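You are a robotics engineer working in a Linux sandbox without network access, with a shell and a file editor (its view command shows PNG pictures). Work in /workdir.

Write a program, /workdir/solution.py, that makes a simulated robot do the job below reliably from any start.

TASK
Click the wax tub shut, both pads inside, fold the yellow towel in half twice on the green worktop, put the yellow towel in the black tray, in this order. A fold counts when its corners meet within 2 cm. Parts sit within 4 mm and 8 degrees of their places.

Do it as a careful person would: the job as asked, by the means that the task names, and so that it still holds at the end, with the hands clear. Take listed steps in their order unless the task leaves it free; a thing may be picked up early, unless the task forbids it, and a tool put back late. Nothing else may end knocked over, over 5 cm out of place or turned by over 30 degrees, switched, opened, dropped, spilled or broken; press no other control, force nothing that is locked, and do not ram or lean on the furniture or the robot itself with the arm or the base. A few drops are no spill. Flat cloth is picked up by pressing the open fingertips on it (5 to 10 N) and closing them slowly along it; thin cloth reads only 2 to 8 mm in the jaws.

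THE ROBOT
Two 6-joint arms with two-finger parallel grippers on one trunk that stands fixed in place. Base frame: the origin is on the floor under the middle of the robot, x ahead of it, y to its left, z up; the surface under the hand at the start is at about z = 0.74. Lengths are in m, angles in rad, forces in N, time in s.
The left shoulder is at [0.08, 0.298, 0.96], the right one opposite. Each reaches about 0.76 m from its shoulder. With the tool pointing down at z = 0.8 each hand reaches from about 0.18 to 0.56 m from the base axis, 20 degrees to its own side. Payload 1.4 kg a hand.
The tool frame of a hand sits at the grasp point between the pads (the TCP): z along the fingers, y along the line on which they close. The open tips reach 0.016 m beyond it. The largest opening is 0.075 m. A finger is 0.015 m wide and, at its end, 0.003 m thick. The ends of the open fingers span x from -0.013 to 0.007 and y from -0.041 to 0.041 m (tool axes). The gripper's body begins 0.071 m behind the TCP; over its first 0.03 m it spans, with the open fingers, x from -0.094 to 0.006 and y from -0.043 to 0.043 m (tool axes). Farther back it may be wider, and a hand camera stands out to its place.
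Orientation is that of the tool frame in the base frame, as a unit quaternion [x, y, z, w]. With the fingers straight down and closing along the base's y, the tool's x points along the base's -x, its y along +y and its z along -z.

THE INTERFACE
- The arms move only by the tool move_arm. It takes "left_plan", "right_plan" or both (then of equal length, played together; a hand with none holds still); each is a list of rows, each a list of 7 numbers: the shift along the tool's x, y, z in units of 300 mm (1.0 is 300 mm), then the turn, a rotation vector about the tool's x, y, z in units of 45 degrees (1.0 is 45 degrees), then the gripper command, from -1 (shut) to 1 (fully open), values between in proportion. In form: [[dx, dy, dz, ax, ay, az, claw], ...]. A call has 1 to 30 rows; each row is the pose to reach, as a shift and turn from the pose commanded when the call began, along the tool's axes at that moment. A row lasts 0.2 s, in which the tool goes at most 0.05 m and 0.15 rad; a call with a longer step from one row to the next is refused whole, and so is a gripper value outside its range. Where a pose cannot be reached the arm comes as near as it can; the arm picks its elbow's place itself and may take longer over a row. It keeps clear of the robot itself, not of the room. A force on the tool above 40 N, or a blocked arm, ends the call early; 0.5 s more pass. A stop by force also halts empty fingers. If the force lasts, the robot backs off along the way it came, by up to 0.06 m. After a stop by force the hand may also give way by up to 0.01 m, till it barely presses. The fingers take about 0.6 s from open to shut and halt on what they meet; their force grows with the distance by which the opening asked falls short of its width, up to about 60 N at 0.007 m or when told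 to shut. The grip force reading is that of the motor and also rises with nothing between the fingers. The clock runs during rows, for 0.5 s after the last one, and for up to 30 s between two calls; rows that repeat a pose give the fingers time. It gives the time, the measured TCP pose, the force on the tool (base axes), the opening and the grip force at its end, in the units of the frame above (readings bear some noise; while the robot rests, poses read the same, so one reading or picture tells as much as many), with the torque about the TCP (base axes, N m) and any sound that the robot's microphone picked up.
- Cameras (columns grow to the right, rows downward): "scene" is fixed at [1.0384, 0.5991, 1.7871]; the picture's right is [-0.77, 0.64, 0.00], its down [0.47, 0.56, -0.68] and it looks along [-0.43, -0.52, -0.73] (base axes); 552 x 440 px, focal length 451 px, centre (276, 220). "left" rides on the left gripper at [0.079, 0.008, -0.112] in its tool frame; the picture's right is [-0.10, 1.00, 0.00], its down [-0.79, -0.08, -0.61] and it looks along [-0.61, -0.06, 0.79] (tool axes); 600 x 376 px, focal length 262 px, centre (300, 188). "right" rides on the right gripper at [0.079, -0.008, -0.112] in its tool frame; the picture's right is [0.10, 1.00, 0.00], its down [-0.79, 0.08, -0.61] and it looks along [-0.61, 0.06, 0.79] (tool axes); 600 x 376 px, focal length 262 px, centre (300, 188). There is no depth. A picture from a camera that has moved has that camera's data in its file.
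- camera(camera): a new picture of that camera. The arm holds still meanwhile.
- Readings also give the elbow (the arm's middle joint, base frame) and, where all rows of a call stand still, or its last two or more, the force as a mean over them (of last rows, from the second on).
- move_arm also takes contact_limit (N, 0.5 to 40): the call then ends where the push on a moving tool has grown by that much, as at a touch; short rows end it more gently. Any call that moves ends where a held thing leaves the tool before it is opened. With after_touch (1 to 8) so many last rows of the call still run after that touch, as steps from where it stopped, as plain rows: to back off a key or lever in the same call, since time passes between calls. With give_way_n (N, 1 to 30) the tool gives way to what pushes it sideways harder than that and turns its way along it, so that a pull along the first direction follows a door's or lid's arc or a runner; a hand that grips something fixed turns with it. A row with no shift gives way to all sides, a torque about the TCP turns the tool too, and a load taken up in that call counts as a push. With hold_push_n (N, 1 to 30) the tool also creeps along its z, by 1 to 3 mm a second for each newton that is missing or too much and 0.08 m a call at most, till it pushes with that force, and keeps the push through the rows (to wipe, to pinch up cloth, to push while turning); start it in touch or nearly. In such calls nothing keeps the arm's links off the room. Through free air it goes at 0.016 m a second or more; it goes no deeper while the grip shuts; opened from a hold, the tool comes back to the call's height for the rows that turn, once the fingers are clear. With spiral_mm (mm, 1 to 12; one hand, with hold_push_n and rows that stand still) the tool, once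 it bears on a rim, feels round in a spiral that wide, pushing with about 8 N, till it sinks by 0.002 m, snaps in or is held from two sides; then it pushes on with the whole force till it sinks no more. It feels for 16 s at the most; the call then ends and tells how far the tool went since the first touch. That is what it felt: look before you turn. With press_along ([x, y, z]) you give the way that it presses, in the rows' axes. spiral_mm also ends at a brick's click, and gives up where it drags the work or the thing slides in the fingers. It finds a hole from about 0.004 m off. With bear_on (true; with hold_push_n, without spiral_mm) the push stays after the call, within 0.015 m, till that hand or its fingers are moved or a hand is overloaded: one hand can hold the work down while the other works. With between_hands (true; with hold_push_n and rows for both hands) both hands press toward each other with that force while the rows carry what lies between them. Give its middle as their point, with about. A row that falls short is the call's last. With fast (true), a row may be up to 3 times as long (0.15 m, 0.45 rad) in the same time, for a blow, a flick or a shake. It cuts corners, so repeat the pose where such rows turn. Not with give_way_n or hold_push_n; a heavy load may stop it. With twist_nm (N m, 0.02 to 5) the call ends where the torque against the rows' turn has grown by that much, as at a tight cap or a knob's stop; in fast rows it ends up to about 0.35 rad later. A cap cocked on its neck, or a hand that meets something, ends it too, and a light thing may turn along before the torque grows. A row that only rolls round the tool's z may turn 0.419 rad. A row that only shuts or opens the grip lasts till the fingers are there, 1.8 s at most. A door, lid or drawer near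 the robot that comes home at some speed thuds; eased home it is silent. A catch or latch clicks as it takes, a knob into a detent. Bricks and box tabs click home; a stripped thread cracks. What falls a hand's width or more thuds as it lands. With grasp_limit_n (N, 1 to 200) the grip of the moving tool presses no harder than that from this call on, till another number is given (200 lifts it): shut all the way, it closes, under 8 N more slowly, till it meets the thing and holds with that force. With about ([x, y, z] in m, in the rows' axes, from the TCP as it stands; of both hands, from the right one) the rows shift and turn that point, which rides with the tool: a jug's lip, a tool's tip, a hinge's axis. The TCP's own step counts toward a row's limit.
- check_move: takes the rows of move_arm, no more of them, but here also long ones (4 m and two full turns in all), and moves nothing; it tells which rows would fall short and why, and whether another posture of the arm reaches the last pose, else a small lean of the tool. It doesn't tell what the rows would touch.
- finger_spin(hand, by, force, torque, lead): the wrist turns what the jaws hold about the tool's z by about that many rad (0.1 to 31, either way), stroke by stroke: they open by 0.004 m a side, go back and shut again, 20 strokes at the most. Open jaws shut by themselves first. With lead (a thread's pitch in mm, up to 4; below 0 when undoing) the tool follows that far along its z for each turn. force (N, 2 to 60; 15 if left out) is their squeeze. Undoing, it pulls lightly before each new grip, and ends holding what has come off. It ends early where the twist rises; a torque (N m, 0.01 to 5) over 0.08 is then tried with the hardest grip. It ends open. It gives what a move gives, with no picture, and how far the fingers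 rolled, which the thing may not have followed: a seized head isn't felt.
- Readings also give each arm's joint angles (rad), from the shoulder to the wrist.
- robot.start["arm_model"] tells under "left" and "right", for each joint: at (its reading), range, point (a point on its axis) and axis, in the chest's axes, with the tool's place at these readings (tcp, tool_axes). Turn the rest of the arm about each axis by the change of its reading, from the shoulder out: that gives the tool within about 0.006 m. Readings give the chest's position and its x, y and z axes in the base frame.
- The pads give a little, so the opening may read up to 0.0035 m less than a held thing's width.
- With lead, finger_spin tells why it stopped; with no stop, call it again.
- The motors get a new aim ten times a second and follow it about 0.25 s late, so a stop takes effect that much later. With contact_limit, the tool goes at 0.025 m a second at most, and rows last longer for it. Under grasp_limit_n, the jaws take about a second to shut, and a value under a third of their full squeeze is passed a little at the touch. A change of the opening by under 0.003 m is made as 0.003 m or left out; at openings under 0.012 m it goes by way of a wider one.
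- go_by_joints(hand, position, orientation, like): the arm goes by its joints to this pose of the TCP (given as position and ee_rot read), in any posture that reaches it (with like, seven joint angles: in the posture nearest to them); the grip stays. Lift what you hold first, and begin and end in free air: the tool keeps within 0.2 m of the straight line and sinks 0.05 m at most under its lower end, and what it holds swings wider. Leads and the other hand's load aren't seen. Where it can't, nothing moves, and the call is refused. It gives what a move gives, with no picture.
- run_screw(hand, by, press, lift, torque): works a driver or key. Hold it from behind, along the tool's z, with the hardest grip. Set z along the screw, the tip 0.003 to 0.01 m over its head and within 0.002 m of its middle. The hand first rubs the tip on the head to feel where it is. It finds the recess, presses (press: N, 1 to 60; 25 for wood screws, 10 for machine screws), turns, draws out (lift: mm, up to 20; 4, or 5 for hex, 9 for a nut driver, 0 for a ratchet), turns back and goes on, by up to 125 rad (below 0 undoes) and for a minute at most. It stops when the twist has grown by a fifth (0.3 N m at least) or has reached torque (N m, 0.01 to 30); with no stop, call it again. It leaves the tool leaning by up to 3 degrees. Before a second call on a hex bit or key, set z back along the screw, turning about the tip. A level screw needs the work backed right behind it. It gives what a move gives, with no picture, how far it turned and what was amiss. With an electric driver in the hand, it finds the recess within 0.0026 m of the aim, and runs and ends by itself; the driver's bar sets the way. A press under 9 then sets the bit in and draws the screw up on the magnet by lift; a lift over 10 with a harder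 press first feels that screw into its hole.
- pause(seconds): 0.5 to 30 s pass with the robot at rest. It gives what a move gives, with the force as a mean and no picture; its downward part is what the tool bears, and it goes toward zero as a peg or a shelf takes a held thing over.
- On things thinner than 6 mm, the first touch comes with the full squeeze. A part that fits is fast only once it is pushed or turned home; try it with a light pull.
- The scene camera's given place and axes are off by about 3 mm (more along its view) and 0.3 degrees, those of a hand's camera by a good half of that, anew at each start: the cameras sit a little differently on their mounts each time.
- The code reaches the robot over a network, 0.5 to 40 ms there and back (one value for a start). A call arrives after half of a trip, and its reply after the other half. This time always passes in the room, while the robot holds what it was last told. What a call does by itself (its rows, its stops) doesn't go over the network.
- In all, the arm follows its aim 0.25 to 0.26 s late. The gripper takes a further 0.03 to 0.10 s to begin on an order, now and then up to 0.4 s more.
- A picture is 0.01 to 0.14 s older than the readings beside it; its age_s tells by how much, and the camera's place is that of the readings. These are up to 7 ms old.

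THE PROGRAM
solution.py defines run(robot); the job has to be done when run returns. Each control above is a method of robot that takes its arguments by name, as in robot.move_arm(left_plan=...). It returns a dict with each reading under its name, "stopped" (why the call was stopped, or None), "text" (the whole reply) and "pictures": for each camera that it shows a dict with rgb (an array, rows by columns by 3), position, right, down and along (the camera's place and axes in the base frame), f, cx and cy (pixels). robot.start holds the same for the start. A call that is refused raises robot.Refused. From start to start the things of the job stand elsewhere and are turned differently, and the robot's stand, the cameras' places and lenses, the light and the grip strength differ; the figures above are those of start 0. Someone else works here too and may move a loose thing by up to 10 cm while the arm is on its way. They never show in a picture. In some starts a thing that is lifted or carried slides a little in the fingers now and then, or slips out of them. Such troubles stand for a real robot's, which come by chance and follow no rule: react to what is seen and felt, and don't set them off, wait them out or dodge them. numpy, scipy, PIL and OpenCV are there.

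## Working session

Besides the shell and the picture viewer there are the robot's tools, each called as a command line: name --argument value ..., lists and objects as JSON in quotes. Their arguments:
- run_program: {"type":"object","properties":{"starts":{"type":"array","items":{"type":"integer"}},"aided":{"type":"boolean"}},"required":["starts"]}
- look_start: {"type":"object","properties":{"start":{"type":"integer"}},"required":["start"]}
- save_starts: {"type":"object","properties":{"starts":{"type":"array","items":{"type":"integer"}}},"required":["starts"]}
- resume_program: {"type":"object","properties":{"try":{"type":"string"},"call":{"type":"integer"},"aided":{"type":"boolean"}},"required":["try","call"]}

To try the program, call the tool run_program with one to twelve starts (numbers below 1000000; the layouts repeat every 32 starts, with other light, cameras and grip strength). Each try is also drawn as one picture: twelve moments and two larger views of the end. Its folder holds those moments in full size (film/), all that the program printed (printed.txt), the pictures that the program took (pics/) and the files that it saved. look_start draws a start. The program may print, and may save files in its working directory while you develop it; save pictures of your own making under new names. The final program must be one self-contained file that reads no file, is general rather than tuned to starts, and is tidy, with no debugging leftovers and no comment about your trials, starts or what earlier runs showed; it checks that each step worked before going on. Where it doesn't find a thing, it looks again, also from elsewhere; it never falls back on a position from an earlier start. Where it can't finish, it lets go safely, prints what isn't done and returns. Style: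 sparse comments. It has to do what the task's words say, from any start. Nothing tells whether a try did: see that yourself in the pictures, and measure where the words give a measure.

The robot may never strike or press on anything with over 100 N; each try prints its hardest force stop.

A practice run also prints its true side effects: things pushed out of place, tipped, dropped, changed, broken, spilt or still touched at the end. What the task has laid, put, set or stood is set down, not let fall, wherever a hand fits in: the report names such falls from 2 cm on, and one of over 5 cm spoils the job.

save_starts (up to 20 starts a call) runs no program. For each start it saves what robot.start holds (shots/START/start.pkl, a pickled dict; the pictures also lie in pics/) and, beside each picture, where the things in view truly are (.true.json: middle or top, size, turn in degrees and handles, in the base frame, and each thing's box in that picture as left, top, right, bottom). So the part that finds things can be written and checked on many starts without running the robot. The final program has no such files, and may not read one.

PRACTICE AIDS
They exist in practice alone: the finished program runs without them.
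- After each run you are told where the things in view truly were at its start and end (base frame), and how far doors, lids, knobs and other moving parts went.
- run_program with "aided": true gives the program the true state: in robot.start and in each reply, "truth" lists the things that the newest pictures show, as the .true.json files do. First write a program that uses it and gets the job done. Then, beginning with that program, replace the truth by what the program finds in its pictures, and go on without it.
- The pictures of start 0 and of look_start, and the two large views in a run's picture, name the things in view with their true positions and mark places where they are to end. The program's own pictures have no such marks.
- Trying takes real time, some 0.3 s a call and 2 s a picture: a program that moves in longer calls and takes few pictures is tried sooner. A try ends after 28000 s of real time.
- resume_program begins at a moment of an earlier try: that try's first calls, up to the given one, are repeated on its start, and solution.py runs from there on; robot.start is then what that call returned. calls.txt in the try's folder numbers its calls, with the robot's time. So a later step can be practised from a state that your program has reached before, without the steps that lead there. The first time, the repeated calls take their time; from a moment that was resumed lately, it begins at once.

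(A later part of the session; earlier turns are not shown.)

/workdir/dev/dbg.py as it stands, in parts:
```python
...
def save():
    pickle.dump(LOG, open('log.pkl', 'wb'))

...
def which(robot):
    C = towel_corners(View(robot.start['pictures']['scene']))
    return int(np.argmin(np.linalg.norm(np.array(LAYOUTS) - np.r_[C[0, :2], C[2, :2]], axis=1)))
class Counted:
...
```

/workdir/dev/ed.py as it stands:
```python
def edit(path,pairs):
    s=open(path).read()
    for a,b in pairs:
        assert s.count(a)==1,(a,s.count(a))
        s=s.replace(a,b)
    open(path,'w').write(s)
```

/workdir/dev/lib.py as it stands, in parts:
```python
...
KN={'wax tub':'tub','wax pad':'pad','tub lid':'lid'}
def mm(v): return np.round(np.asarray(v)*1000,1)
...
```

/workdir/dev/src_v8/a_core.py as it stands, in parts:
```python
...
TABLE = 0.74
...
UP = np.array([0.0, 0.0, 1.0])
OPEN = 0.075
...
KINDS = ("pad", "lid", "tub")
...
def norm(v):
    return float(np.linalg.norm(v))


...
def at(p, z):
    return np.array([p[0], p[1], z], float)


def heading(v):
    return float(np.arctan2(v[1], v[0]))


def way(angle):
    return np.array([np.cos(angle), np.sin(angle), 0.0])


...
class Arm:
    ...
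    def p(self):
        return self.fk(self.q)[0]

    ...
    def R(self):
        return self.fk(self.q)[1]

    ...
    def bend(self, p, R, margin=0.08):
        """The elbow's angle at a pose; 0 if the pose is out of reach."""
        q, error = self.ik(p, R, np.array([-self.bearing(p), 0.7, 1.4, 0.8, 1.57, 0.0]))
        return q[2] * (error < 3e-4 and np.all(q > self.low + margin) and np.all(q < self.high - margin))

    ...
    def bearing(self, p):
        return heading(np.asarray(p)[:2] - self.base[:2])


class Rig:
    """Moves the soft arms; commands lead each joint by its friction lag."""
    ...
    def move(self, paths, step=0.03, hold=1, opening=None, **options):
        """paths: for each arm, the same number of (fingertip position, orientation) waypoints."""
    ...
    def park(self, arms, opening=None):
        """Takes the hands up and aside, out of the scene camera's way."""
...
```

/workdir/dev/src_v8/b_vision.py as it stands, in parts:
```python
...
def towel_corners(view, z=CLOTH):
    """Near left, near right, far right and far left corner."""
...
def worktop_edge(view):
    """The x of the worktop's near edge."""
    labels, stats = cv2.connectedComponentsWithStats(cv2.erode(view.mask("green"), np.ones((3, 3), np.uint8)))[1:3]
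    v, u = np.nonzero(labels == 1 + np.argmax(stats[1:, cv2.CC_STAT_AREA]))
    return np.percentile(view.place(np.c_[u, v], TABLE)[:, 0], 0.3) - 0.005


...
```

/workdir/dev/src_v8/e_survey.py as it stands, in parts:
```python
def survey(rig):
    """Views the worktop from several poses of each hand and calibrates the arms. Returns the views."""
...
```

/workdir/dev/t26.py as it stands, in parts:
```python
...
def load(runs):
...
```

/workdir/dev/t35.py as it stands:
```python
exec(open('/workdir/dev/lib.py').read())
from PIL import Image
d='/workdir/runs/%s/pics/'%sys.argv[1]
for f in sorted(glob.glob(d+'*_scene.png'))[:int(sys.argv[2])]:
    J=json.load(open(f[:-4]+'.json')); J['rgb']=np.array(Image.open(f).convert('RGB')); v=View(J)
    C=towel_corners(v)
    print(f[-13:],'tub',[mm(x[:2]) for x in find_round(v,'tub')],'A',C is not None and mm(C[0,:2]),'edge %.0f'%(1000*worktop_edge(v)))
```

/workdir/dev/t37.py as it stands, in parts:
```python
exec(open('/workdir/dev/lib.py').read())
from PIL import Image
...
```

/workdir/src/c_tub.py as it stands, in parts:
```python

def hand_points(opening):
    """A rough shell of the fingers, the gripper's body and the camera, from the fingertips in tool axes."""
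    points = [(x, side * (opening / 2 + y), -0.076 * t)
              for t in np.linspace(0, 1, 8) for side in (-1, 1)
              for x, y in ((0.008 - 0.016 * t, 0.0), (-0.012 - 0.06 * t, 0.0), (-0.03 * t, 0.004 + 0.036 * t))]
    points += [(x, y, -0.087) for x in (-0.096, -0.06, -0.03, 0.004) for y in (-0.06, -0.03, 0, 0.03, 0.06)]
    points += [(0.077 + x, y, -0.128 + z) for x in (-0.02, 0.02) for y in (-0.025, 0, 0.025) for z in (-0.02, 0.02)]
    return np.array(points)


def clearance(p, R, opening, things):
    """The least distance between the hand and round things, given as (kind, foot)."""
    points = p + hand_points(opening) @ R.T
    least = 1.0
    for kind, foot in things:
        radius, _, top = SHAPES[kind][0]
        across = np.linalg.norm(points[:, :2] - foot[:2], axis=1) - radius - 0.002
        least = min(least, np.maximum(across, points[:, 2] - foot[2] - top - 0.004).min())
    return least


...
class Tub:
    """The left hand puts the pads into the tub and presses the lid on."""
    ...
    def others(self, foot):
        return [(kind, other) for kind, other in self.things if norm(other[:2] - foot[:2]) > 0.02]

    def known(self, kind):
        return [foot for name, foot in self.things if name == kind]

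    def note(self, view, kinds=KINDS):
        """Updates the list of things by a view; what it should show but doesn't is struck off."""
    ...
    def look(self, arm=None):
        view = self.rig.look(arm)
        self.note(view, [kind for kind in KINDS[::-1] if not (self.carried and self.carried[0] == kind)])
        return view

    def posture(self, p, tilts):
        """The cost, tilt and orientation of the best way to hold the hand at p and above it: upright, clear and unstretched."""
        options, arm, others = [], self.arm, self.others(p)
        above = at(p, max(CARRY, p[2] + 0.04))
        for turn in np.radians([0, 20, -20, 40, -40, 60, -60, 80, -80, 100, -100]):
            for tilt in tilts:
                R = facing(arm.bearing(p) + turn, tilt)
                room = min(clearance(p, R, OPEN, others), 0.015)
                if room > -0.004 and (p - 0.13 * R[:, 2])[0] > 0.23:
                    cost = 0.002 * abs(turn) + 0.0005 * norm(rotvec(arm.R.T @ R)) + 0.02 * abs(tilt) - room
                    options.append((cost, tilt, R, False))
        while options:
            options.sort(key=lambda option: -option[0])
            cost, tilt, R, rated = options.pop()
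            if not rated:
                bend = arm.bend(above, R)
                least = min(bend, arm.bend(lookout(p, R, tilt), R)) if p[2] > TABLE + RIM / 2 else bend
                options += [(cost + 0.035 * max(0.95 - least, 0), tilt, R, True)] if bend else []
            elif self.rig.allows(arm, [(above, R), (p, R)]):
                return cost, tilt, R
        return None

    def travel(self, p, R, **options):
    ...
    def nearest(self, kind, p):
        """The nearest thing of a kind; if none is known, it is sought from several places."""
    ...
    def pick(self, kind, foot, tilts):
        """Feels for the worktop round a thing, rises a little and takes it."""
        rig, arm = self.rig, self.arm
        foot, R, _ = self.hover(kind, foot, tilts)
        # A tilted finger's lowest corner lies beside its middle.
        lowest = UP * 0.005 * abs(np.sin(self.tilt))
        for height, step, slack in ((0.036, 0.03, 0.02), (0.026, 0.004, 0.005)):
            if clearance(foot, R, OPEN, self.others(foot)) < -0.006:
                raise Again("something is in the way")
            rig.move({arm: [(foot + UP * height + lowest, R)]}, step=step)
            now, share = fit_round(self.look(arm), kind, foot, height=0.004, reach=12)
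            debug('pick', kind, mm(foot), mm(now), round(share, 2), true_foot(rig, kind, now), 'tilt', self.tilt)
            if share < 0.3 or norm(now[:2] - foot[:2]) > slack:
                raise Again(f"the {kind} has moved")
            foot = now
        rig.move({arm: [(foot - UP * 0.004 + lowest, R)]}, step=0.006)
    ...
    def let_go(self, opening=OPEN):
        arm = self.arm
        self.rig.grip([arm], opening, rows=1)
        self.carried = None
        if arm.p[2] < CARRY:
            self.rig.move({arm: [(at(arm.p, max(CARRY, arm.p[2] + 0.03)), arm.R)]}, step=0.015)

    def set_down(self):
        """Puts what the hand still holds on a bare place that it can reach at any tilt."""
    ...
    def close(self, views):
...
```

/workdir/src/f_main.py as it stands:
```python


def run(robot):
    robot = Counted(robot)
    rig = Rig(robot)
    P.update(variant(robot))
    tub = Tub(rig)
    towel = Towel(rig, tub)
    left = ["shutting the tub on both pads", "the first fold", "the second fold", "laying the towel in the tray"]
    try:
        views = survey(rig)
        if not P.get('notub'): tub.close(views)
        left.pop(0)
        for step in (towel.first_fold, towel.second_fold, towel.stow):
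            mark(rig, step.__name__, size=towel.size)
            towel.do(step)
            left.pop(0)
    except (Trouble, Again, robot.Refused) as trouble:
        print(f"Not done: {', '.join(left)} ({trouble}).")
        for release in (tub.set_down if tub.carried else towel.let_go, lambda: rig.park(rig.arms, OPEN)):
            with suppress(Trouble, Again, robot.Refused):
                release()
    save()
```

run_program --starts '[1072,1073,1074,1075,1076,1077,1078,1079,1080,1081,1082,1083]'

```text
start 1072: the program ran to its end; ended at 315 s after 302 calls; force stops 0; side effects: none; picture: runs/144_start1072/film.png
truly, at the start (base frame, m): wax tub middle [0.318, 0.327, 0.772], turned 90.0 degrees; wax pad middle [0.619, 0.377, 0.748], turned 49.0 degrees; wax pad middle [0.52, 0.328, 0.748], turned 89.0 degrees; tub lid middle [0.348, 0.503, 0.747], turned -145.0 degrees; yellow towel middle [0.446, 0.048, 0.744], its own corners [[0.258, 0.206, 0.744], [0.278, -0.137, 0.743], [0.635, -0.119, 0.745], [0.611, 0.236, 0.744]], 97% lying open; green worktop top [0.552, 0.0, 0.74], turned -90.0 degrees; black tray top [0.41, -0.35, 0.744], turned -90.0 degrees
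truly, at the end (base frame, m): wax tub middle [0.317, 0.327, 0.772], turned 89.0 degrees; tub lid middle [0.317, 0.327, 0.799], turned -175.0 degrees; yellow towel middle [0.406, -0.353, 0.756], its own corners [[0.479, -0.261, 0.752], [0.479, -0.25, 0.755], [0.484, -0.261, 0.764], [0.481, -0.262, 0.747]], 26% lying open; green worktop top [0.552, 0.0, 0.74], turned -90.0 degrees; black tray top [0.41, -0.35, 0.744], turned -90.0 degrees; black tray middle [0.41, -0.35, 0.76], turned -90.0 degrees

start 1073: the program ran to its end; ended at 267 s after 227 calls; force stops 0; side effects: none; picture: runs/144_start1073/film.png
truly, at the start (base frame, m): wax tub middle [0.53, 0.262, 0.772], turned 104.0 degrees; wax pad middle [0.428, 0.327, 0.748], turned 67.0 degrees; wax pad middle [0.315, 0.404, 0.748], turned 23.0 degrees; tub lid middle [0.322, 0.304, 0.747], turned -85.0 degrees; yellow towel middle [0.539, 0.043, 0.744], its own corners [[0.351, 0.201, 0.744], [0.372, -0.142, 0.743], [0.728, -0.124, 0.745], [0.704, 0.231, 0.744]], 98% lying open; green worktop top [0.602, 0.0, 0.74], turned -90.0 degrees; black tray top [0.46, -0.35, 0.744], turned -90.0 degrees; black tray middle [0.46, -0.35, 0.76], turned -90.0 degrees
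truly, at the end (base frame, m): wax tub middle [0.534, 0.262, 0.772], turned 105.0 degrees; tub lid middle [0.534, 0.262, 0.799], turned 10.0 degrees; yellow towel middle [0.463, -0.34, 0.756], its own corners [[0.542, -0.248, 0.752], [0.537, -0.241, 0.756], [0.539, -0.253, 0.764], [0.545, -0.249, 0.747]], 26% lying open; green worktop top [0.602, 0.0, 0.74], turned -90.0 degrees; black tray top [0.46, -0.35, 0.744], turned -90.0 degrees; black tray middle [0.46, -0.35, 0.76], turned -90.0 degrees

start 1074: the program ran to its end; ended at 271 s after 253 calls; force stops 0; side effects: none; picture: runs/144_start1074/film.png
truly, at the start (base frame, m): wax tub middle [0.49, 0.23, 0.772], turned 114.0 degrees; wax pad middle [0.279, 0.173, 0.748], turned 61.0 degrees; wax pad middle [0.478, 0.42, 0.748], turned 56.0 degrees; tub lid middle [0.282, 0.287, 0.747], turned -72.0 degrees; yellow towel middle [0.465, -0.098, 0.744], its own corners [[0.271, 0.052, 0.744], [0.305, -0.29, 0.743], [0.661, -0.257, 0.745], [0.622, 0.097, 0.744]], 98% lying open; green worktop top [0.552, -0.1, 0.74], turned -90.0 degrees; black tray top [0.41, -0.45, 0.744], turned -90.0 degrees
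truly, at the end (base frame, m): wax tub middle [0.488, 0.229, 0.772], turned 113.0 degrees; tub lid middle [0.488, 0.229, 0.799], turned -17.0 degrees; yellow towel middle [0.417, -0.448, 0.756], its own corners [[0.495, -0.359, 0.752], [0.496, -0.351, 0.755], [0.498, -0.363, 0.767], [0.496, -0.359, 0.747]], 26% lying open; green worktop top [0.552, -0.1, 0.74], turned -90.0 degrees; black tray top [0.41, -0.45, 0.744], turned -90.0 degrees; black tray middle [0.41, -0.45, 0.76], turned -90.0 degrees

start 1075: the program ran to its end; ended at 298 s after 247 calls; force stops 0; side effects: none; picture: runs/144_start1075/film.png
truly, at the start (base frame, m): wax tub middle [0.488, 0.405, 0.772], turned 141.0 degrees; wax pad middle [0.659, 0.239, 0.748], turned 0.0 degrees; wax pad middle [0.575, 0.167, 0.748], turned 83.0 degrees; tub lid middle [0.394, 0.114, 0.747], turned 21.0 degrees; yellow towel middle [0.594, -0.083, 0.744], its own corners [[0.394, 0.059, 0.744], [0.442, -0.281, 0.743], [0.796, -0.234, 0.745], [0.744, 0.118, 0.744]], 98% lying open; green worktop top [0.652, -0.1, 0.74], turned -90.0 degrees; black tray top [0.51, -0.45, 0.744], turned -90.0 degrees
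truly, at the end (base frame, m): wax tub middle [0.488, 0.406, 0.772], turned 141.0 degrees; tub lid middle [0.488, 0.406, 0.799], turned 4.0 degrees; yellow towel middle [0.513, -0.454, 0.756], its own corners [[0.586, -0.358, 0.752], [0.576, -0.348, 0.756], [0.583, -0.361, 0.765], [0.587, -0.36, 0.747]], 26% lying open; green worktop top [0.652, -0.1, 0.74], turned -90.0 degrees; black tray top [0.51, -0.45, 0.744], turned -90.0 degrees; black tray middle [0.51, -0.45, 0.76], turned -90.0 degrees

start 1076: the program ran to its end; ended at 257 s after 242 calls; force stops 0; side effects: none; picture: runs/144_start1076/film.png
truly, at the start (base frame, m): wax tub middle [0.353, 0.288, 0.772], turned -43.0 degrees; wax pad middle [0.306, 0.179, 0.748], turned -144.0 degrees; wax pad middle [0.528, 0.341, 0.748], turned 2.0 degrees; tub lid middle [0.339, 0.379, 0.747], turned -93.0 degrees; yellow towel middle [0.458, -0.028, 0.744], its own corners [[0.264, 0.123, 0.744], [0.298, -0.219, 0.743], [0.653, -0.187, 0.745], [0.616, 0.166, 0.744]], 97% lying open; green worktop top [0.552, -0.05, 0.74], turned -90.0 degrees; black tray top [0.41, -0.4, 0.744], turned -90.0 degrees; black tray middle [0.41, -0.4, 0.76], turned -90.0 degrees
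truly, at the end (base frame, m): wax tub middle [0.352, 0.288, 0.772], turned -43.0 degrees; tub lid middle [0.352, 0.288, 0.799], turned -111.0 degrees; yellow towel middle [0.414, -0.394, 0.756], its own corners [[0.494, -0.305, 0.752], [0.495, -0.302, 0.758], [0.498, -0.312, 0.765], [0.496, -0.304, 0.747]], 25% lying open; green worktop top [0.552, -0.05, 0.74], turned -90.0 degrees; black tray top [0.41, -0.4, 0.744], turned -90.0 degrees; black tray middle [0.41, -0.4, 0.76], turned -90.0 degrees

start 1077: the program ran to its end; ended at 313 s after 303 calls; force stops 0; side effects: none; picture: runs/144_start1077/film.png
truly, at the start (base frame, m): wax tub middle [0.29, 0.226, 0.772], turned -106.0 degrees; wax pad middle [0.328, 0.371, 0.748], turned -167.0 degrees; wax pad middle [0.631, 0.326, 0.748], turned -173.0 degrees; tub lid middle [0.398, 0.267, 0.747], turned -28.0 degrees; yellow towel middle [0.456, -0.043, 0.744], its own corners [[0.256, 0.098, 0.744], [0.305, -0.241, 0.743], [0.659, -0.193, 0.745], [0.605, 0.159, 0.744]], 98% lying open; green worktop top [0.552, -0.05, 0.74], turned -90.0 degrees; black tray top [0.41, -0.4, 0.744], turned -90.0 degrees; black tray middle [0.41, -0.4, 0.76], turned -90.0 degrees
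truly, at the end (base frame, m): wax tub middle [0.288, 0.227, 0.772], turned -107.0 degrees; tub lid middle [0.288, 0.227, 0.799], turned -40.0 degrees; yellow towel middle [0.418, -0.406, 0.756], its own corners [[0.49, -0.308, 0.751], [0.496, -0.307, 0.755], [0.497, -0.322, 0.765], [0.493, -0.312, 0.747]], 26% lying open; green worktop top [0.552, -0.05, 0.74], turned -90.0 degrees; black tray top [0.41, -0.4, 0.744], turned -90.0 degrees; black tray middle [0.41, -0.4, 0.76], turned -90.0 degrees

start 1078: the program ran to its end; ended at 260 s after 250 calls; force stops 0; side effects: none; picture: runs/144_start1078/film.png
truly, at the start (base frame, m): wax tub middle [0.308, 0.513, 0.772], turned -179.0 degrees; wax pad middle [0.348, 0.246, 0.748], turned 36.0 degrees; wax pad middle [0.491, 0.424, 0.748], turned 131.0 degrees; tub lid middle [0.335, 0.374, 0.747], turned -47.0 degrees; yellow towel middle [0.431, 0.003, 0.744], its own corners [[0.233, 0.148, 0.744], [0.276, -0.192, 0.743], [0.631, -0.151, 0.745], [0.584, 0.202, 0.744]], 98% lying open; green worktop top [0.502, 0.0, 0.74], turned -90.0 degrees; black tray top [0.36, -0.35, 0.744], turned -90.0 degrees; black tray middle [0.36, -0.35, 0.76], turned -90.0 degrees
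truly, at the end (base frame, m): wax tub middle [0.307, 0.512, 0.772], turned -179.0 degrees; tub lid middle [0.307, 0.512, 0.799], turned -21.0 degrees; yellow towel middle [0.368, -0.353, 0.756], its own corners [[0.448, -0.268, 0.752], [0.445, -0.252, 0.755], [0.448, -0.265, 0.763], [0.447, -0.267, 0.747]], 26% lying open; green worktop top [0.502, 0.0, 0.74], turned -90.0 degrees; black tray top [0.36, -0.35, 0.744], turned -90.0 degrees; black tray middle [0.36, -0.35, 0.76], turned -90.0 degrees

start 1079: the program ran to its end; ended at 292 s after 272 calls; force stops 0; side effects: none; picture: runs/144_start1079/film.png
truly, at the start (base frame, m): wax tub middle [0.305, 0.269, 0.772], turned 70.0 degrees; wax pad middle [0.513, 0.287, 0.748], turned 16.0 degrees; wax pad middle [0.473, 0.436, 0.748], turned 115.0 degrees; tub lid middle [0.309, 0.426, 0.747], turned -157.0 degrees; yellow towel middle [0.521, 0.004, 0.744], its own corners [[0.313, 0.134, 0.744], [0.381, -0.202, 0.743], [0.731, -0.135, 0.745], [0.659, 0.213, 0.744]], 98% lying open; green worktop top [0.552, 0.0, 0.74], turned -90.0 degrees; black tray top [0.41, -0.35, 0.744], turned -90.0 degrees; black tray middle [0.41, -0.35, 0.76], turned -90.0 degrees
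truly, at the end (base frame, m): wax tub middle [0.305, 0.27, 0.772], turned 70.0 degrees; tub lid middle [0.305, 0.27, 0.799], turned 168.0 degrees; yellow towel middle [0.413, -0.347, 0.756], its own corners [[0.487, -0.252, 0.752], [0.483, -0.243, 0.756], [0.488, -0.258, 0.764], [0.488, -0.253, 0.747]], 26% lying open; green worktop top [0.552, 0.0, 0.74], turned -90.0 degrees; black tray top [0.41, -0.35, 0.744], turned -90.0 degrees; black tray middle [0.41, -0.35, 0.76], turned -90.0 degrees

start 1080: the program ran to its end; ended at 283 s after 265 calls; force stops 0; side effects: none; picture: runs/144_start1080/film.png
truly, at the start (base frame, m): wax tub middle [0.499, 0.211, 0.772], turned -107.0 degrees; wax pad middle [0.4, 0.306, 0.748], turned -57.0 degrees; wax pad middle [0.279, 0.285, 0.748], turned 52.0 degrees; tub lid middle [0.35, 0.464, 0.747], turned 10.0 degrees; yellow towel middle [0.448, -0.032, 0.744], its own corners [[0.251, 0.113, 0.744], [0.293, -0.227, 0.743], [0.647, -0.186, 0.745], [0.601, 0.167, 0.744]], 98% lying open; green worktop top [0.552, -0.05, 0.74], turned -90.0 degrees; black tray top [0.41, -0.4, 0.744], turned -90.0 degrees
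truly, at the end (base frame, m): wax tub middle [0.5, 0.21, 0.772], turned -107.0 degrees; tub lid middle [0.5, 0.21, 0.799], turned 8.0 degrees; yellow towel middle [0.406, -0.396, 0.756], its own corners [[0.481, -0.302, 0.753], [0.476, -0.298, 0.758], [0.481, -0.306, 0.765], [0.489, -0.302, 0.747]], 26% lying open; green worktop top [0.552, -0.05, 0.74], turned -90.0 degrees; black tray top [0.41, -0.4, 0.744], turned -90.0 degrees; black tray middle [0.41, -0.4, 0.76], turned -90.0 degrees

start 1081: the program ran to its end; ended at 294 s after 291 calls; force stops 0; side effects: none; picture: runs/144_start1081/film.png
truly, at the start (base frame, m): wax tub middle [0.28, 0.436, 0.772], turned 178.0 degrees; wax pad middle [0.26, 0.353, 0.748], turned -156.0 degrees; wax pad middle [0.464, 0.279, 0.748], turned 74.0 degrees; tub lid middle [0.328, 0.258, 0.747], turned -83.0 degrees; yellow towel middle [0.516, -0.026, 0.744], its own corners [[0.319, 0.12, 0.744], [0.36, -0.22, 0.743], [0.715, -0.181, 0.745], [0.67, 0.172, 0.744]], 97% lying open; green worktop top [0.552, -0.05, 0.74], turned -90.0 degrees; black tray top [0.41, -0.4, 0.744], turned -90.0 degrees
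truly, at the end (base frame, m): wax tub middle [0.473, 0.358, 0.772], turned 176.0 degrees; tub lid middle [0.473, 0.358, 0.799], turned -107.0 degrees; yellow towel middle [0.412, -0.402, 0.756], its own corners [[0.49, -0.314, 0.752], [0.488, -0.3, 0.756], [0.491, -0.313, 0.764], [0.491, -0.315, 0.747]], 26% lying open; green worktop top [0.552, -0.05, 0.74], turned -90.0 degrees; black tray top [0.41, -0.4, 0.744], turned -90.0 degrees; black tray middle [0.41, -0.4, 0.76], turned -90.0 degrees

start 1082: the program ran to its end; ended at 289 s after 240 calls; force stops 0; side effects: none; picture: runs/144_start1082/film.png
truly, at the start (base frame, m): wax tub middle [0.566, 0.531, 0.772], turned 18.0 degrees; wax pad middle [0.428, 0.481, 0.748], turned -167.0 degrees; wax pad middle [0.462, 0.326, 0.748], turned 41.0 degrees; tub lid middle [0.33, 0.576, 0.747], turned -132.0 degrees; yellow towel middle [0.452, 0.058, 0.744], its own corners [[0.254, 0.202, 0.744], [0.298, -0.138, 0.743], [0.652, -0.095, 0.745], [0.604, 0.258, 0.744]], 98% lying open; green worktop top [0.552, 0.05, 0.74], turned -90.0 degrees; black tray top [0.41, -0.3, 0.744], turned -90.0 degrees; black tray middle [0.41, -0.3, 0.76], turned -90.0 degrees
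truly, at the end (base frame, m): wax tub middle [0.564, 0.528, 0.772], turned 19.0 degrees; tub lid middle [0.564, 0.528, 0.799], turned -154.0 degrees; yellow towel middle [0.405, -0.314, 0.756], its own corners [[0.48, -0.22, 0.752], [0.484, -0.217, 0.757], [0.486, -0.23, 0.765], [0.482, -0.219, 0.747]], 26% lying open; green worktop top [0.552, 0.05, 0.74], turned -90.0 degrees; black tray top [0.41, -0.3, 0.744], turned -90.0 degrees; black tray middle [0.41, -0.3, 0.76], turned -90.0 degrees

start 1083: the program ran to its end; ended at 290 s after 281 calls; force stops 0; side effects: none; picture: runs/144_start1083/film.png
truly, at the start (base frame, m): wax tub middle [0.435, 0.223, 0.772], turned -26.0 degrees; wax pad middle [0.321, 0.062, 0.748], turned -19.0 degrees; wax pad middle [0.578, 0.117, 0.748], turned -74.0 degrees; tub lid middle [0.398, 0.321, 0.747], turned 70.0 degrees; yellow towel middle [0.509, -0.138, 0.744], its own corners [[0.297, -0.015, 0.744], [0.376, -0.349, 0.743], [0.724, -0.269, 0.745], [0.639, 0.076, 0.744]], 98% lying open; green worktop top [0.552, -0.15, 0.74], turned -90.0 degrees; black tray top [0.41, -0.5, 0.744], turned -90.0 degrees; red tray middle [0.31, 0.76, 0.753], turned -90.0 degrees
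truly, at the end (base frame, m): wax tub middle [0.434, 0.223, 0.772], turned -26.0 degrees; tub lid middle [0.434, 0.223, 0.799], turned 35.0 degrees; yellow towel middle [0.411, -0.502, 0.756], its own corners [[0.484, -0.406, 0.752], [0.483, -0.402, 0.757], [0.487, -0.414, 0.765], [0.491, -0.409, 0.747]], 26% lying open; green worktop top [0.552, -0.15, 0.74], turned -90.0 degrees; black tray top [0.41, -0.5, 0.744], turned -90.0 degrees; black tray middle [0.41, -0.5, 0.76], turned -90.0 degrees
```

View /workdir/runs/144_start1081/film.png

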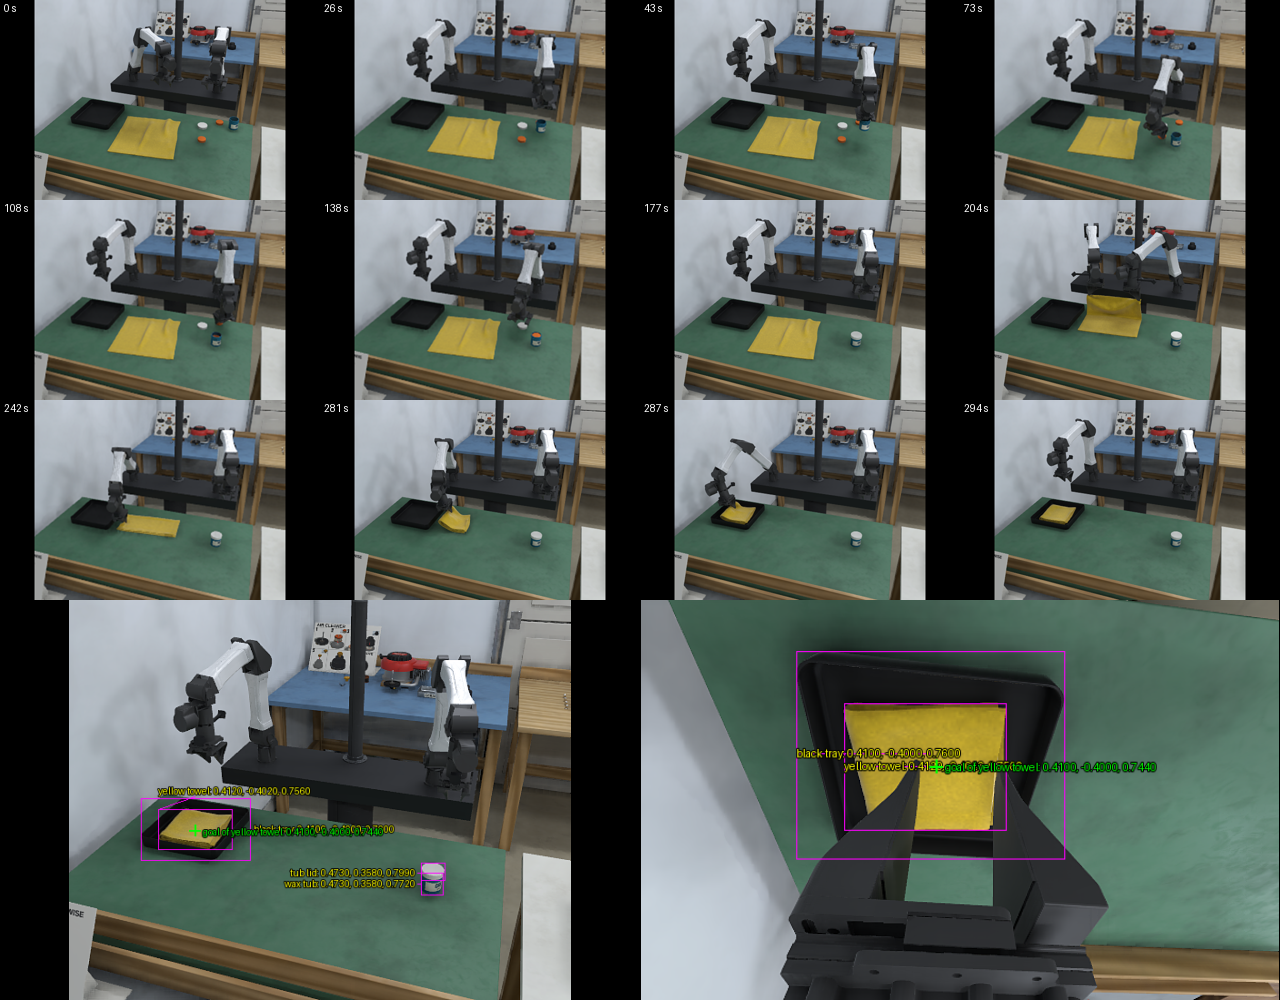

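```bash
cd /workdir && cat runs/144_start1081/printed.txt; ls runs/144_start1081/pics/*.png | xargs -n1 basename | tr '\n' ' '; python3 dev/t35.py 144_start1081 14
```

```text
000_left.png 000_right.png 000_scene.png 001_scene.png 002_left.png 003_right.png 006_left.png 007_right.png 011_left.png 012_right.png 016_left.png 017_right.png 023_left.png 024_scene.png 027_left.png 047_left.png 050_left.png 054_left.png 061_left.png 065_left.png 066_scene.png 072_scene.png 075_left.png 079_left.png 082_left.png 086_left.png 097_left.png 100_left.png 104_left.png 112_left.png 118_left.png 142_left.png 145_left.png 149_left.png 156_left.png 160_left.png 163_left.png 172_left.png 178_left.png 186_left.png 189_left.png 193_left.png 203_left.png 207_left.png 210_left.png 222_left.png 231_left.png 233_scene.png 234_scene.png 235_scene.png 238_left.png 239_right.png 242_left.png 243_right.png 255_scene.png 256_scene.png 259_left.png 260_right.png 266_scene.png 267_scene.png 268_scene.png 271_right.png 274_right.png 284_scene.png 285_scene.png 288_right.png 292_scene.png 293_scene.png 296_right.png 299_right.png 312_scene.png 314_scene.png 316_scene.png 321_scene.png 322_scene.png 000_scene.png tub [array([282.8, 443.2])] A [319.1 127.3] edge 219
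001_scene.png tub [array([282.8, 443.3])] A [319. 127.] edge 219
024_scene.png tub [array([334.4, 374.4])] A [319.2 126.4] edge 219
066_scene.png tub [array([308.2, 391.5])] A [319.1 126.8] edge 219
072_scene.png tub [array([472. , 364.3])] A [319. 127.] edge 219
233_scene.png tub [array([469.6, 364.2])] A [319.  127.3] edge 219
234_scene.png tub [array([469.7, 364.1])] A [319.2 127.2] edge 219
235_scene.png tub [array([469.7, 364.2])] A [319.2 127.4] edge 219
255_scene.png tub [array([469.5, 363.8])] A [190.5 118.9] edge 223
256_scene.png tub [array([469.6, 363.8])] A [184.5 118.1] edge 223
266_scene.png tub [array([469.7, 364.1])] A [307.7 130.1] edge 219
267_scene.png tub [array([469.6, 364.1])] A [307.7 130.2] edge 219
268_scene.png tub [array([469.6, 364. ])] A [307.7 130.1] edge 219
284_scene.png tub [array([469.7, 364.1])] A [215.4 -33.2] edge 220
```

```bash
cd /workdir && python3 - <<'EOF'
from PIL import Image, ImageDraw
d='runs/144_start1081/pics/'
fs=['024_scene','027_left','047_left','050_left','054_left','061_left','065_left','066_scene','072_scene']
ims=[]
for f in fs:
    im=Image.open(d+f+'.png').convert('RGB')
    if 'scene' in f: im=im.crop((330,200,490,300)).resize((600,376),Image.BICUBIC)
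    ImageDraw.Draw(im).text((5,5),f,fill=(255,0,0)); ims.append(im.resize((480,300)))
S=Image.new('RGB',(1440,900))
for i,im in enumerate(ims): S.paste(im,(i%3*480,i//3*300))
S.save('dev/v.png')
EOF
sed -n 20,75p runs/144_start1081/calls.txt | grep -v check_move | tr '\n' ';'
```

```text
20 20.1 s camera;21 20.3 s camera;22 21.7 s move_arm;23 22.9 s pause;24 22.9 s camera;41 24.8 s move_arm;42 26.1 s pause;43 26.1 s camera;44 27.5 s move_arm;45 28.8 s pause;46 28.8 s camera;47 30.2 s move_arm;48 31.4 s pause;49 31.4 s camera;50 33.5 s move_arm;51 34.6 s move_arm;52 37.1 s move_arm;53 38.5 s move_arm;54 39.7 s pause;55 39.7 s camera;56 41.9 s move_arm;57 43.1 s pause;58 43.1 s camera;59 43.2 s camera;60 45.0 s move_arm;61 46.1 s move_arm;62 47.0 s move_arm;63 49.0 s move_arm;64 49.0 s camera;65 51.2 s move_arm;66 52.5 s pause;67 52.5 s camera;68 56.4 s move_arm;69 57.6 s pause;70 57.7 s camera;71 59.1 s move_arm;72 60.3 s pause;73 60.3 s camera;74 61.7 s move_arm;75 63.0 s pause;
```

View /workdir/dev/v.png

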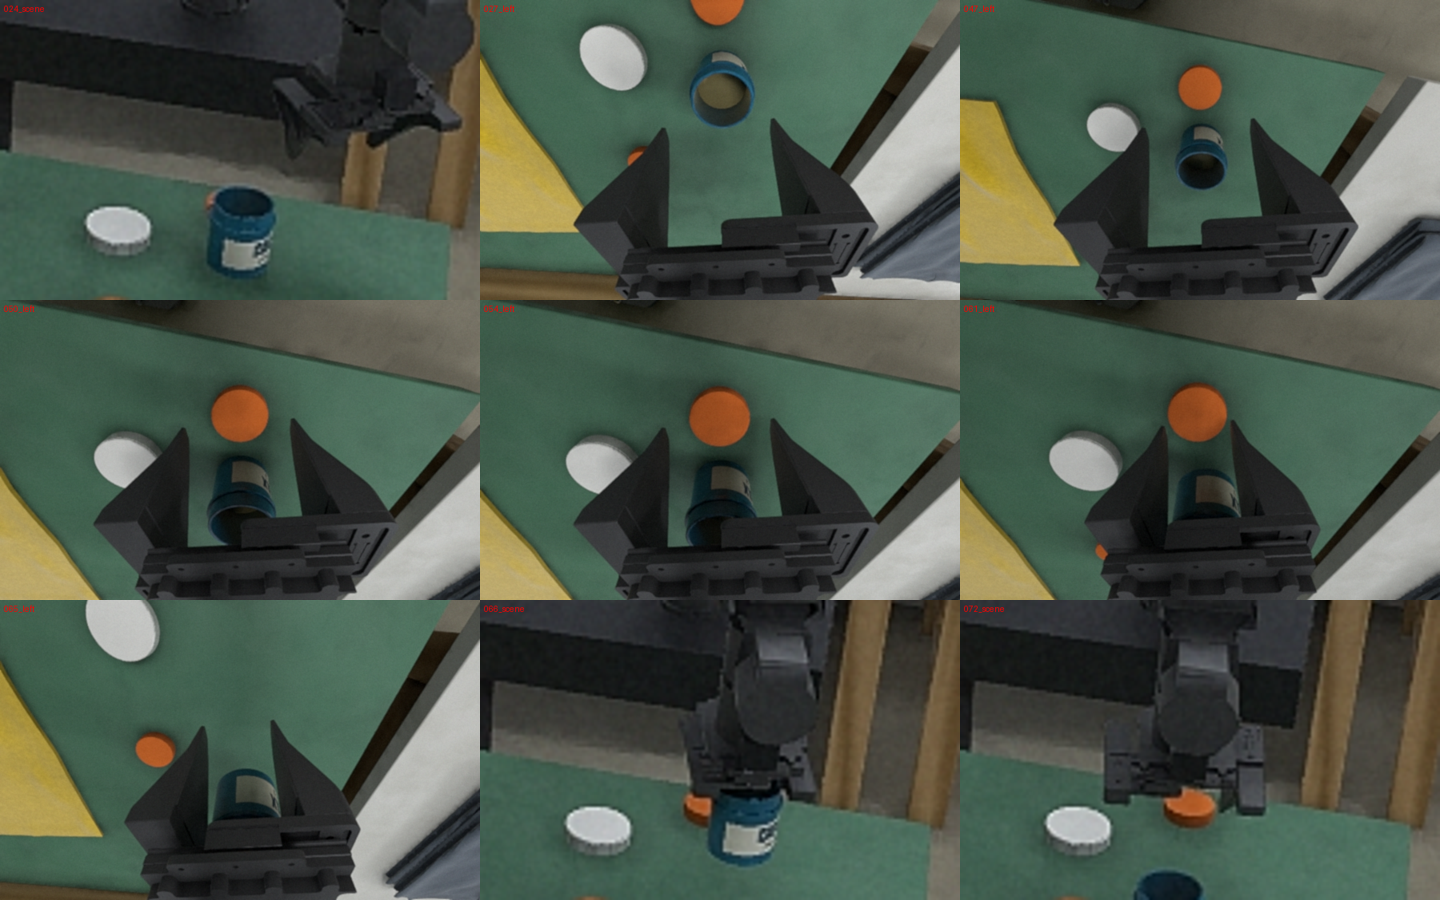

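```bash
cd /workdir && grep -n "clearance\|hand_points" src/*.py && python3 - <<'EOF'
exec(open('dev/ed.py').read())
edit('src/c_tub.py',[('''def hand_points(opening):
    """A rough shell of the fingers, the gripper's body and the camera, from the fingertips in tool axes."""
    points = [(x, side * (opening / 2 + y), -0.076 * t)
              for t in np.linspace(0, 1, 8) for side in (-1, 1)
''','''def hand_points():
    """A rough shell of the fingers, open and gripping, the gripper's body and the camera, from the fingertips in tool axes."""
    points = [(x, side * (opening / 2 + y), -0.076 * t)
              for opening in (OPEN, 0.04) for t in np.linspace(0, 1, 8) for side in (-1, 1)
'''),
('def clearance(p, R, opening, things):','def clearance(p, R, things):'),
('hand_points(opening) @ R.T','hand_points() @ R.T'),
('clearance(p, R, OPEN, others)','clearance(p, R, others)'),
('clearance(foot, R, OPEN, self.others(foot))','clearance(foot, R, self.others(foot))')])
EOF
ls shots | head -3; ls shots/0 shots/0/pics; python3 -c "
import json,glob
print(open(glob.glob('/workdir/shots/0/pics/*scene.true.json')[0]).read()[:900])"
```

```text
src/c_tub.py:3:def hand_points(opening):
src/c_tub.py:13:def clearance(p, R, opening, things):
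src/c_tub.py:15:    points = p + hand_points(opening) @ R.T
src/c_tub.py:79:                room = min(clearance(p, R, OPEN, others), 0.015)
src/c_tub.py:162:            if clearance(foot, R, OPEN, self.others(foot)) < -0.006:
0
1
10
shots/0:
pics
start.pkl

shots/0/pics:
000_left.json
000_left.png
000_left.true.json
000_right.json
000_right.png
000_right.true.json
000_scene.json
000_scene.png
000_scene.true.json
{"time_s": 0.0, "things": [{"name": "wax tub", "centre": [0.521, 0.421, 0.772], "size": [0.059, 0.058, 0.064], "yaw": -122.0, "tilt": 0, "foot_top_z": [0.74, 0.804], "box": [383, 352, 412, 386]}, {"name": "wax pad", "centre": [0.546, 0.19, 0.748], "size": [0.046, 0.046, 0.016], "yaw": -23.0, "tilt": 0, "foot_top_z": [0.74, 0.756], "box": [312, 306, 330, 323]}, {"name": "wax pad", "centre": [0.328, 0.356, 0.748], "size": [0.046, 0.046, 0.016], "yaw": 1.0, "tilt": 0, "foot_top_z": [0.74, 0.756], "box": [415, 302, 433, 319]}, {"name": "tub lid", "centre": [0.442, 0.222, 0.747], "size": [0.06, 0.06, 0.015], "yaw": 128.0, "tilt": 0, "foot_top_z": [0.74, 0.755], "box": [346, 290, 369, 312]}, {"name": "yellow towel", "centre": [0.498, -0.047, 0.744], "corners": [[0.693, -0.206, 0.745], [0.656, 0.147, 0.744], [0.304, 0.104, 0.744], [0.338, -0.238, 0.743]], "top_z": 0.757, "own_corners": [[0.304,
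```

```bash
cd /workdir && cat > dev/t38.py <<'EOF'
# offline: is there a pick posture for each pad / the lid after a random move of one thing?
exec(open('/workdir/dev/lib.py').read())
def debug(*a): pass
import multiprocessing as mp
ver=sys.argv[1]
exec(open('/workdir/%s/c_tub.py'%ver).read())
class R0: 
    def __init__(s,st): s.start=st
def one(k):
    st=pickle.load(open('/workdir/shots/%d/start.pkl'%k,'rb')); rig=Rig(R0(st))
    rig.allows=lambda arm,poses: all(arm.bend(p,R) for p,R in poses)
    T=json.load(open('/workdir/shots/%d/pics/000_scene.true.json'%k))['things']
    base=[(KN[t['name']],at(t['centre'],TABLE)) for t in T if t['name'] in KN]
    edge=[t for t in T if 'worktop' in t['name']][0]; x0=edge['centre'][0]-0.33
    rng=np.random.default_rng(k); out=[]
    for n in range(int(sys.argv[2])):
        things=list(base)
        if n:
            i=rng.integers(len(base)); p=base[i][1]+way(rng.uniform(0,6.28))*rng.uniform(0.05,0.1)
            if p[0]<x0+0.035 or any(norm(p-f)<0.065 for j,(_,f) in enumerate(base) if j!=i): continue
            things[i]=(base[i][0],p)
        t=Tub(rig); t.things=things
        tub=t.known('tub')
        for kind,f in things:
            if kind=='tub' or not tub or (n and norm(f-tub[0])>0.12): continue
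            t.things=[x for x in things if x[0]=='tub' or x[1] is f or kind=='pad']
            b=t.posture(f,t.TILTS)
            out.append((k,n,kind,mm(f[:2]),mm((tub[0]-f)[:2]),None if not b else (round(np.degrees(b[1])),round(np.degrees(heading(-b[2][:,0])-rig.left.bearing(f))))))
    return out
with mp.Pool(8) as pool: res=sum(pool.map(one,range(32)),[])
pickle.dump(res,open('/workdir/dev/t38_%s.pkl'%ver.replace('/','_'),'wb'))
print(len(res),'none',sum(r[-1] is None for r in res))
for r in res:
    if r[-1] is None: print(r)
EOF
nproc; time python3 dev/t38.py dev/src_v8 40; python3 dev/t38.py src 40; python3 - <<'EOF'
import pickle
a=pickle.load(open('/workdir/dev/t38_dev_src_v8.pkl','rb')); b=pickle.load(open('/workdir/dev/t38_src.pkl','rb'))
ch=[(x,y[-1]) for x,y in zip(a,b) if x[-1]!=y[-1]]
print(len(ch))
for c in ch[:40]: print(c)
EOF
```

```text
2multiprocessing.pool.RemoteTraceback: 
"""
Traceback (most recent call last):
  File "/workdir/dev/t38.py", line 14, in one
    edge=[t for t in T if 'worktop' in t['name']][0]; x0=edge['centre'][0]-0.33
                                                         ~~~~^^^^^^^^^^
KeyError: 'centre'
"""

The above exception was the direct cause of the following exception:

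Traceback (most recent call last):
  File "/workdir/dev/t38.py", line 30, in <module>
    with mp.Pool(8) as pool: res=sum(pool.map(one,range(32)),[])
                                     ~~~~~~~~^^^^^^^^^^^^^^^
KeyError: 'centre'

real	0m0.898s
user	0m0.802s
sys	0m0.164s
multiprocessing.pool.RemoteTraceback: 
"""
Traceback (most recent call last):
  File "/workdir/dev/t38.py", line 14, in one
    edge=[t for t in T if 'worktop' in t['name']][0]; x0=edge['centre'][0]-0.33
                                                         ~~~~^^^^^^^^^^
KeyError: 'centre'
"""

The above exception was the direct cause of the following exception:

Traceback (most recent call last):
  File "/workdir/dev/t38.py", line 30, in <module>
    with mp.Pool(8) as pool: res=sum(pool.map(one,range(32)),[])
                                     ~~~~~~~~^^^^^^^^^^^^^^^
KeyError: 'centre'
Traceback (most recent call last):
  File "<stdin>", line 2, in <module>
FileNotFoundError: [Errno 2] No such file or directory: '/workdir/dev/t38_dev_src_v8.pkl'
```

```bash
cd /workdir && python3 -c "
import json
print([t for t in json.load(open('/workdir/shots/0/pics/000_scene.true.json'))['things'] if 'worktop' in t['name']])"
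sed -i "s/x0=edge\['centre'\]\[0\]-0.33/x0=edge['top'][0]-0.33/; s/mp.Pool(8)/mp.Pool(2)/" dev/t38.py
export OMP_NUM_THREADS=1; time python3 dev/t38.py dev/src_v8 40; python3 dev/t38.py src 40; python3 - <<'EOF'
import pickle
a=pickle.load(open('/workdir/dev/t38_dev_src_v8.pkl','rb')); b=pickle.load(open('/workdir/dev/t38_src.pkl','rb'))
ch=[(x,y[-1]) for x,y in zip(a,b) if x[-1]!=y[-1]]
print(len(ch))
for c in ch[:30]: print(c)
EOF
```

```text
[{'name': 'green worktop', 'top': [0.602, -0.05, 0.74], 'size': [1.18, 0.67], 'yaw': -90.0}]
532 none 0
532 none 0
17
((3, 32, 'pad', array([311. , 207.5]), array([ 94. , -31.5]), (0, 0)), (5, 0))
((4, 6, 'lid', array([321.8, 203.7]), array([ 97.2, -29.7]), (0, 0)), (5, 0))
((5, 12, 'lid', array([244.3, 279.3]), array([98.7, 24.7]), (0, 20)), (0, -80))
((5, 21, 'lid', array([247.3, 259.3]), array([95.7, 44.7]), (0, 40)), (0, -60))
((9, 0, 'pad', array([194., 422.]), array([ 143., -111.]), (-20, -40)), (-20, -20))
((9, 6, 'pad', array([241.9, 335.2]), array([ 95.1, -24.2]), (5, -20)), (0, 80))
((17, 4, 'pad', array([423.5, 276.4]), array([106.5, -14.4]), (0, 0)), (5, 0))
((17, 31, 'pad', array([428., 327.]), array([104.6,   7. ]), (0, 0)), (5, 0))
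((17, 33, 'pad', array([428., 327.]), array([ 70. , -25.9]), (15, -20)), (0, 100))
((20, 38, 'pad', array([259.1, 262.7]), array([93.9, 25.3]), (5, 20)), (0, -80))
((24, 11, 'pad', array([394.1, 252.2]), array([104.9, -41.2]), (0, -20)), (5, 0))
((24, 38, 'pad', array([400., 306.]), array([ 68.6, -20.3]), (15, -20)), (25, -20))
((25, 5, 'pad', array([260., 353.]), array([78.6, 49. ]), (5, 20)), (0, -100))
((25, 21, 'pad', array([260., 353.]), array([88. , 54.6]), (0, 20)), (0, -80))
((25, 34, 'pad', array([260., 353.]), array([71.1, 85.6]), (0, 40)), (0, -60))
((26, 12, 'pad', array([428., 481.]), array([90.5,  8.9]), (5, -20)), (0, 80))
((28, 32, 'pad', array([344.7, 333.5]), array([72.3, 86.5]), (0, 40)), (5, 0))
real	0m22.872s
user	0m41.345s
sys	0m0.104s
```

```bash
cd /workdir && cat dev/variants.txt && ./mk.sh src/c_tub.py src/d_towel.py src/e_survey.py src/f_main.py
```

```text
{'all': dict()}
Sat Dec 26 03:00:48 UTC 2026
```

run_program --starts '[1081,1066,553]' --aided true

```text
start 1081: the program ran to its end; ended at 277 s after 281 calls; force stops 0; side effects: none; picture: runs/145_start1081/film.png
truly, at the start (base frame, m): wax tub middle [0.28, 0.436, 0.772], turned 178.0 degrees; wax pad middle [0.26, 0.353, 0.748], turned -156.0 degrees; wax pad middle [0.464, 0.279, 0.748], turned 74.0 degrees; tub lid middle [0.328, 0.258, 0.747], turned -83.0 degrees; yellow towel middle [0.516, -0.026, 0.744], its own corners [[0.319, 0.12, 0.744], [0.36, -0.22, 0.743], [0.715, -0.181, 0.745], [0.67, 0.172, 0.744]], 97% lying open; green worktop top [0.552, -0.05, 0.74], turned -90.0 degrees; black tray top [0.41, -0.4, 0.744], turned -90.0 degrees
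truly, at the end (base frame, m): wax tub middle [0.278, 0.436, 0.772], turned 178.0 degrees; tub lid middle [0.278, 0.436, 0.799], turned -42.0 degrees; yellow towel middle [0.413, -0.399, 0.756], its own corners [[0.492, -0.31, 0.752], [0.488, -0.3, 0.756], [0.494, -0.313, 0.764], [0.491, -0.308, 0.747]], 26% lying open; green worktop top [0.552, -0.05, 0.74], turned -90.0 degrees; black tray top [0.41, -0.4, 0.744], turned -90.0 degrees; black tray middle [0.41, -0.4, 0.76], turned -90.0 degrees

start 1066: the program ran to its end; ended at 300 s after 295 calls; force stops 0; side effects: none; picture: runs/145_start1066/film.png
truly, at the start (base frame, m): wax tub middle [0.26, 0.135, 0.772], turned 89.0 degrees; wax pad middle [0.366, 0.168, 0.748], turned 50.0 degrees; wax pad middle [0.507, 0.201, 0.748], turned -69.0 degrees; tub lid middle [0.209, 0.361, 0.747], turned -91.0 degrees; yellow towel middle [0.499, -0.065, 0.744], its own corners [[0.315, 0.097, 0.744], [0.327, -0.246, 0.743], [0.684, -0.236, 0.745], [0.669, 0.119, 0.744]], 98% lying open; green worktop top [0.502, -0.1, 0.74], turned -90.0 degrees; black tray top [0.36, -0.45, 0.744], turned -90.0 degrees; black tray middle [0.36, -0.45, 0.76], turned -90.0 degrees
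truly, at the end (base frame, m): wax tub middle [0.26, 0.135, 0.772], turned 89.0 degrees; tub lid middle [0.26, 0.135, 0.799], turned -152.0 degrees; yellow towel middle [0.364, -0.448, 0.756], its own corners [[0.444, -0.359, 0.752], [0.441, -0.353, 0.756], [0.451, -0.366, 0.765], [0.445, -0.359, 0.747]], 26% lying open; green worktop top [0.502, -0.1, 0.74], turned -90.0 degrees; black tray top [0.36, -0.45, 0.744], turned -90.0 degrees; black tray middle [0.36, -0.45, 0.76], turned -90.0 degrees

start 553: the program ran to its end; ended at 317 s after 298 calls; force stops 0; side effects: none; picture: runs/145_start553/film.png
truly, at the start (base frame, m): wax tub middle [0.337, 0.311, 0.772], turned 58.0 degrees; wax pad middle [0.194, 0.422, 0.748], turned -1.0 degrees; wax pad middle [0.479, 0.297, 0.748], turned -117.0 degrees; tub lid middle [0.306, 0.437, 0.747], turned -92.0 degrees; yellow towel middle [0.501, 0.014, 0.744], its own corners [[0.3, 0.155, 0.744], [0.351, -0.185, 0.743], [0.704, -0.135, 0.745], [0.649, 0.216, 0.744]], 97% lying open; green worktop top [0.502, 0.0, 0.74], turned -90.0 degrees; black tray top [0.36, -0.35, 0.744], turned -90.0 degrees; black tray middle [0.36, -0.35, 0.76], turned -90.0 degrees
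truly, at the end (base frame, m): wax tub middle [0.335, 0.311, 0.772], turned 58.0 degrees; tub lid middle [0.335, 0.311, 0.799], turned -120.0 degrees; yellow towel middle [0.359, -0.356, 0.756], its own corners [[0.43, -0.262, 0.751], [0.434, -0.254, 0.755], [0.437, -0.265, 0.762], [0.434, -0.266, 0.747]], 26% lying open; green worktop top [0.502, 0.0, 0.74], turned -90.0 degrees; black tray top [0.36, -0.35, 0.744], turned -90.0 degrees; black tray middle [0.36, -0.35, 0.76], turned -90.0 degrees
```

```bash
cd /workdir && cat > src/f_near.py <<'EOF'

def state(rig, tag):
    rig.look(rig.left); T = list(rig.truth); rig.look(); T += list(rig.truth)
    seen = sorted({(t['name'][-3:], *np.round(np.array(t['centre']) * 1000).astype(int).tolist(), t['tilt']) for t in T if t['name'] in ('wax tub', 'tub lid', 'wax pad')})
    debug('STATE', tag, seen)
def run(robot):
    robot = Counted(robot); rig = Rig(robot); k = which(robot); rng = np.random.default_rng(k)
    tub = Tub(rig); arm = rig.left
    try:
        views = survey(rig)
        for view in views:
            if view.arm is not rig.right: tub.note(view, KINDS[::-1])
        edge = worktop_edge(views[0]); corners = towel_corners(views[0])
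        for kind, foot in [x for x in tub.things if x[0] != 'tub']:
            try:
                centre = tub.nearest('tub', arm.p)
                tub.pick(kind, foot, Tub.TILTS)
                for _ in range(60):
                    place = at(centre, TABLE) + way(rng.uniform(0, 6.28)) * (rng.uniform(0.06, 0.085) + 0.007 * (kind == 'lid'))
                    if place[0] < edge + 0.04 or place[1] < corners[:, 1].max() + 0.04 or any(norm((place - f)[:2]) < 0.058 for _, f in tub.things): continue
                    best = tub.posture(place, [tub.tilt])
                    if best and not tub.travel(place + UP * 0.03, best[2]):
                        low = place - UP * (best[2] @ tub.carried[1])[2]
                        rig.move({arm: [(low - UP * 0.002, best[2])]}, step=0.006)
                        tub.things.append((kind, place)); tub.let_go(); break
                else: tub.set_down()
            except Again as e:
                debug('SETUP', e); tub.set_down()
        rig.park([arm]); state(rig, 'arranged')
        tub = Tub(rig)
        tub.close([rig.look(), rig.look(arm)])
    except (Trouble, Again) as e: print(e)
    state(rig, 'end')
EOF
./mk.sh src/c_tub.py src/d_towel.py src/e_survey.py src/f_near.py
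```

```text
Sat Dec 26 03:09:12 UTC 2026
```

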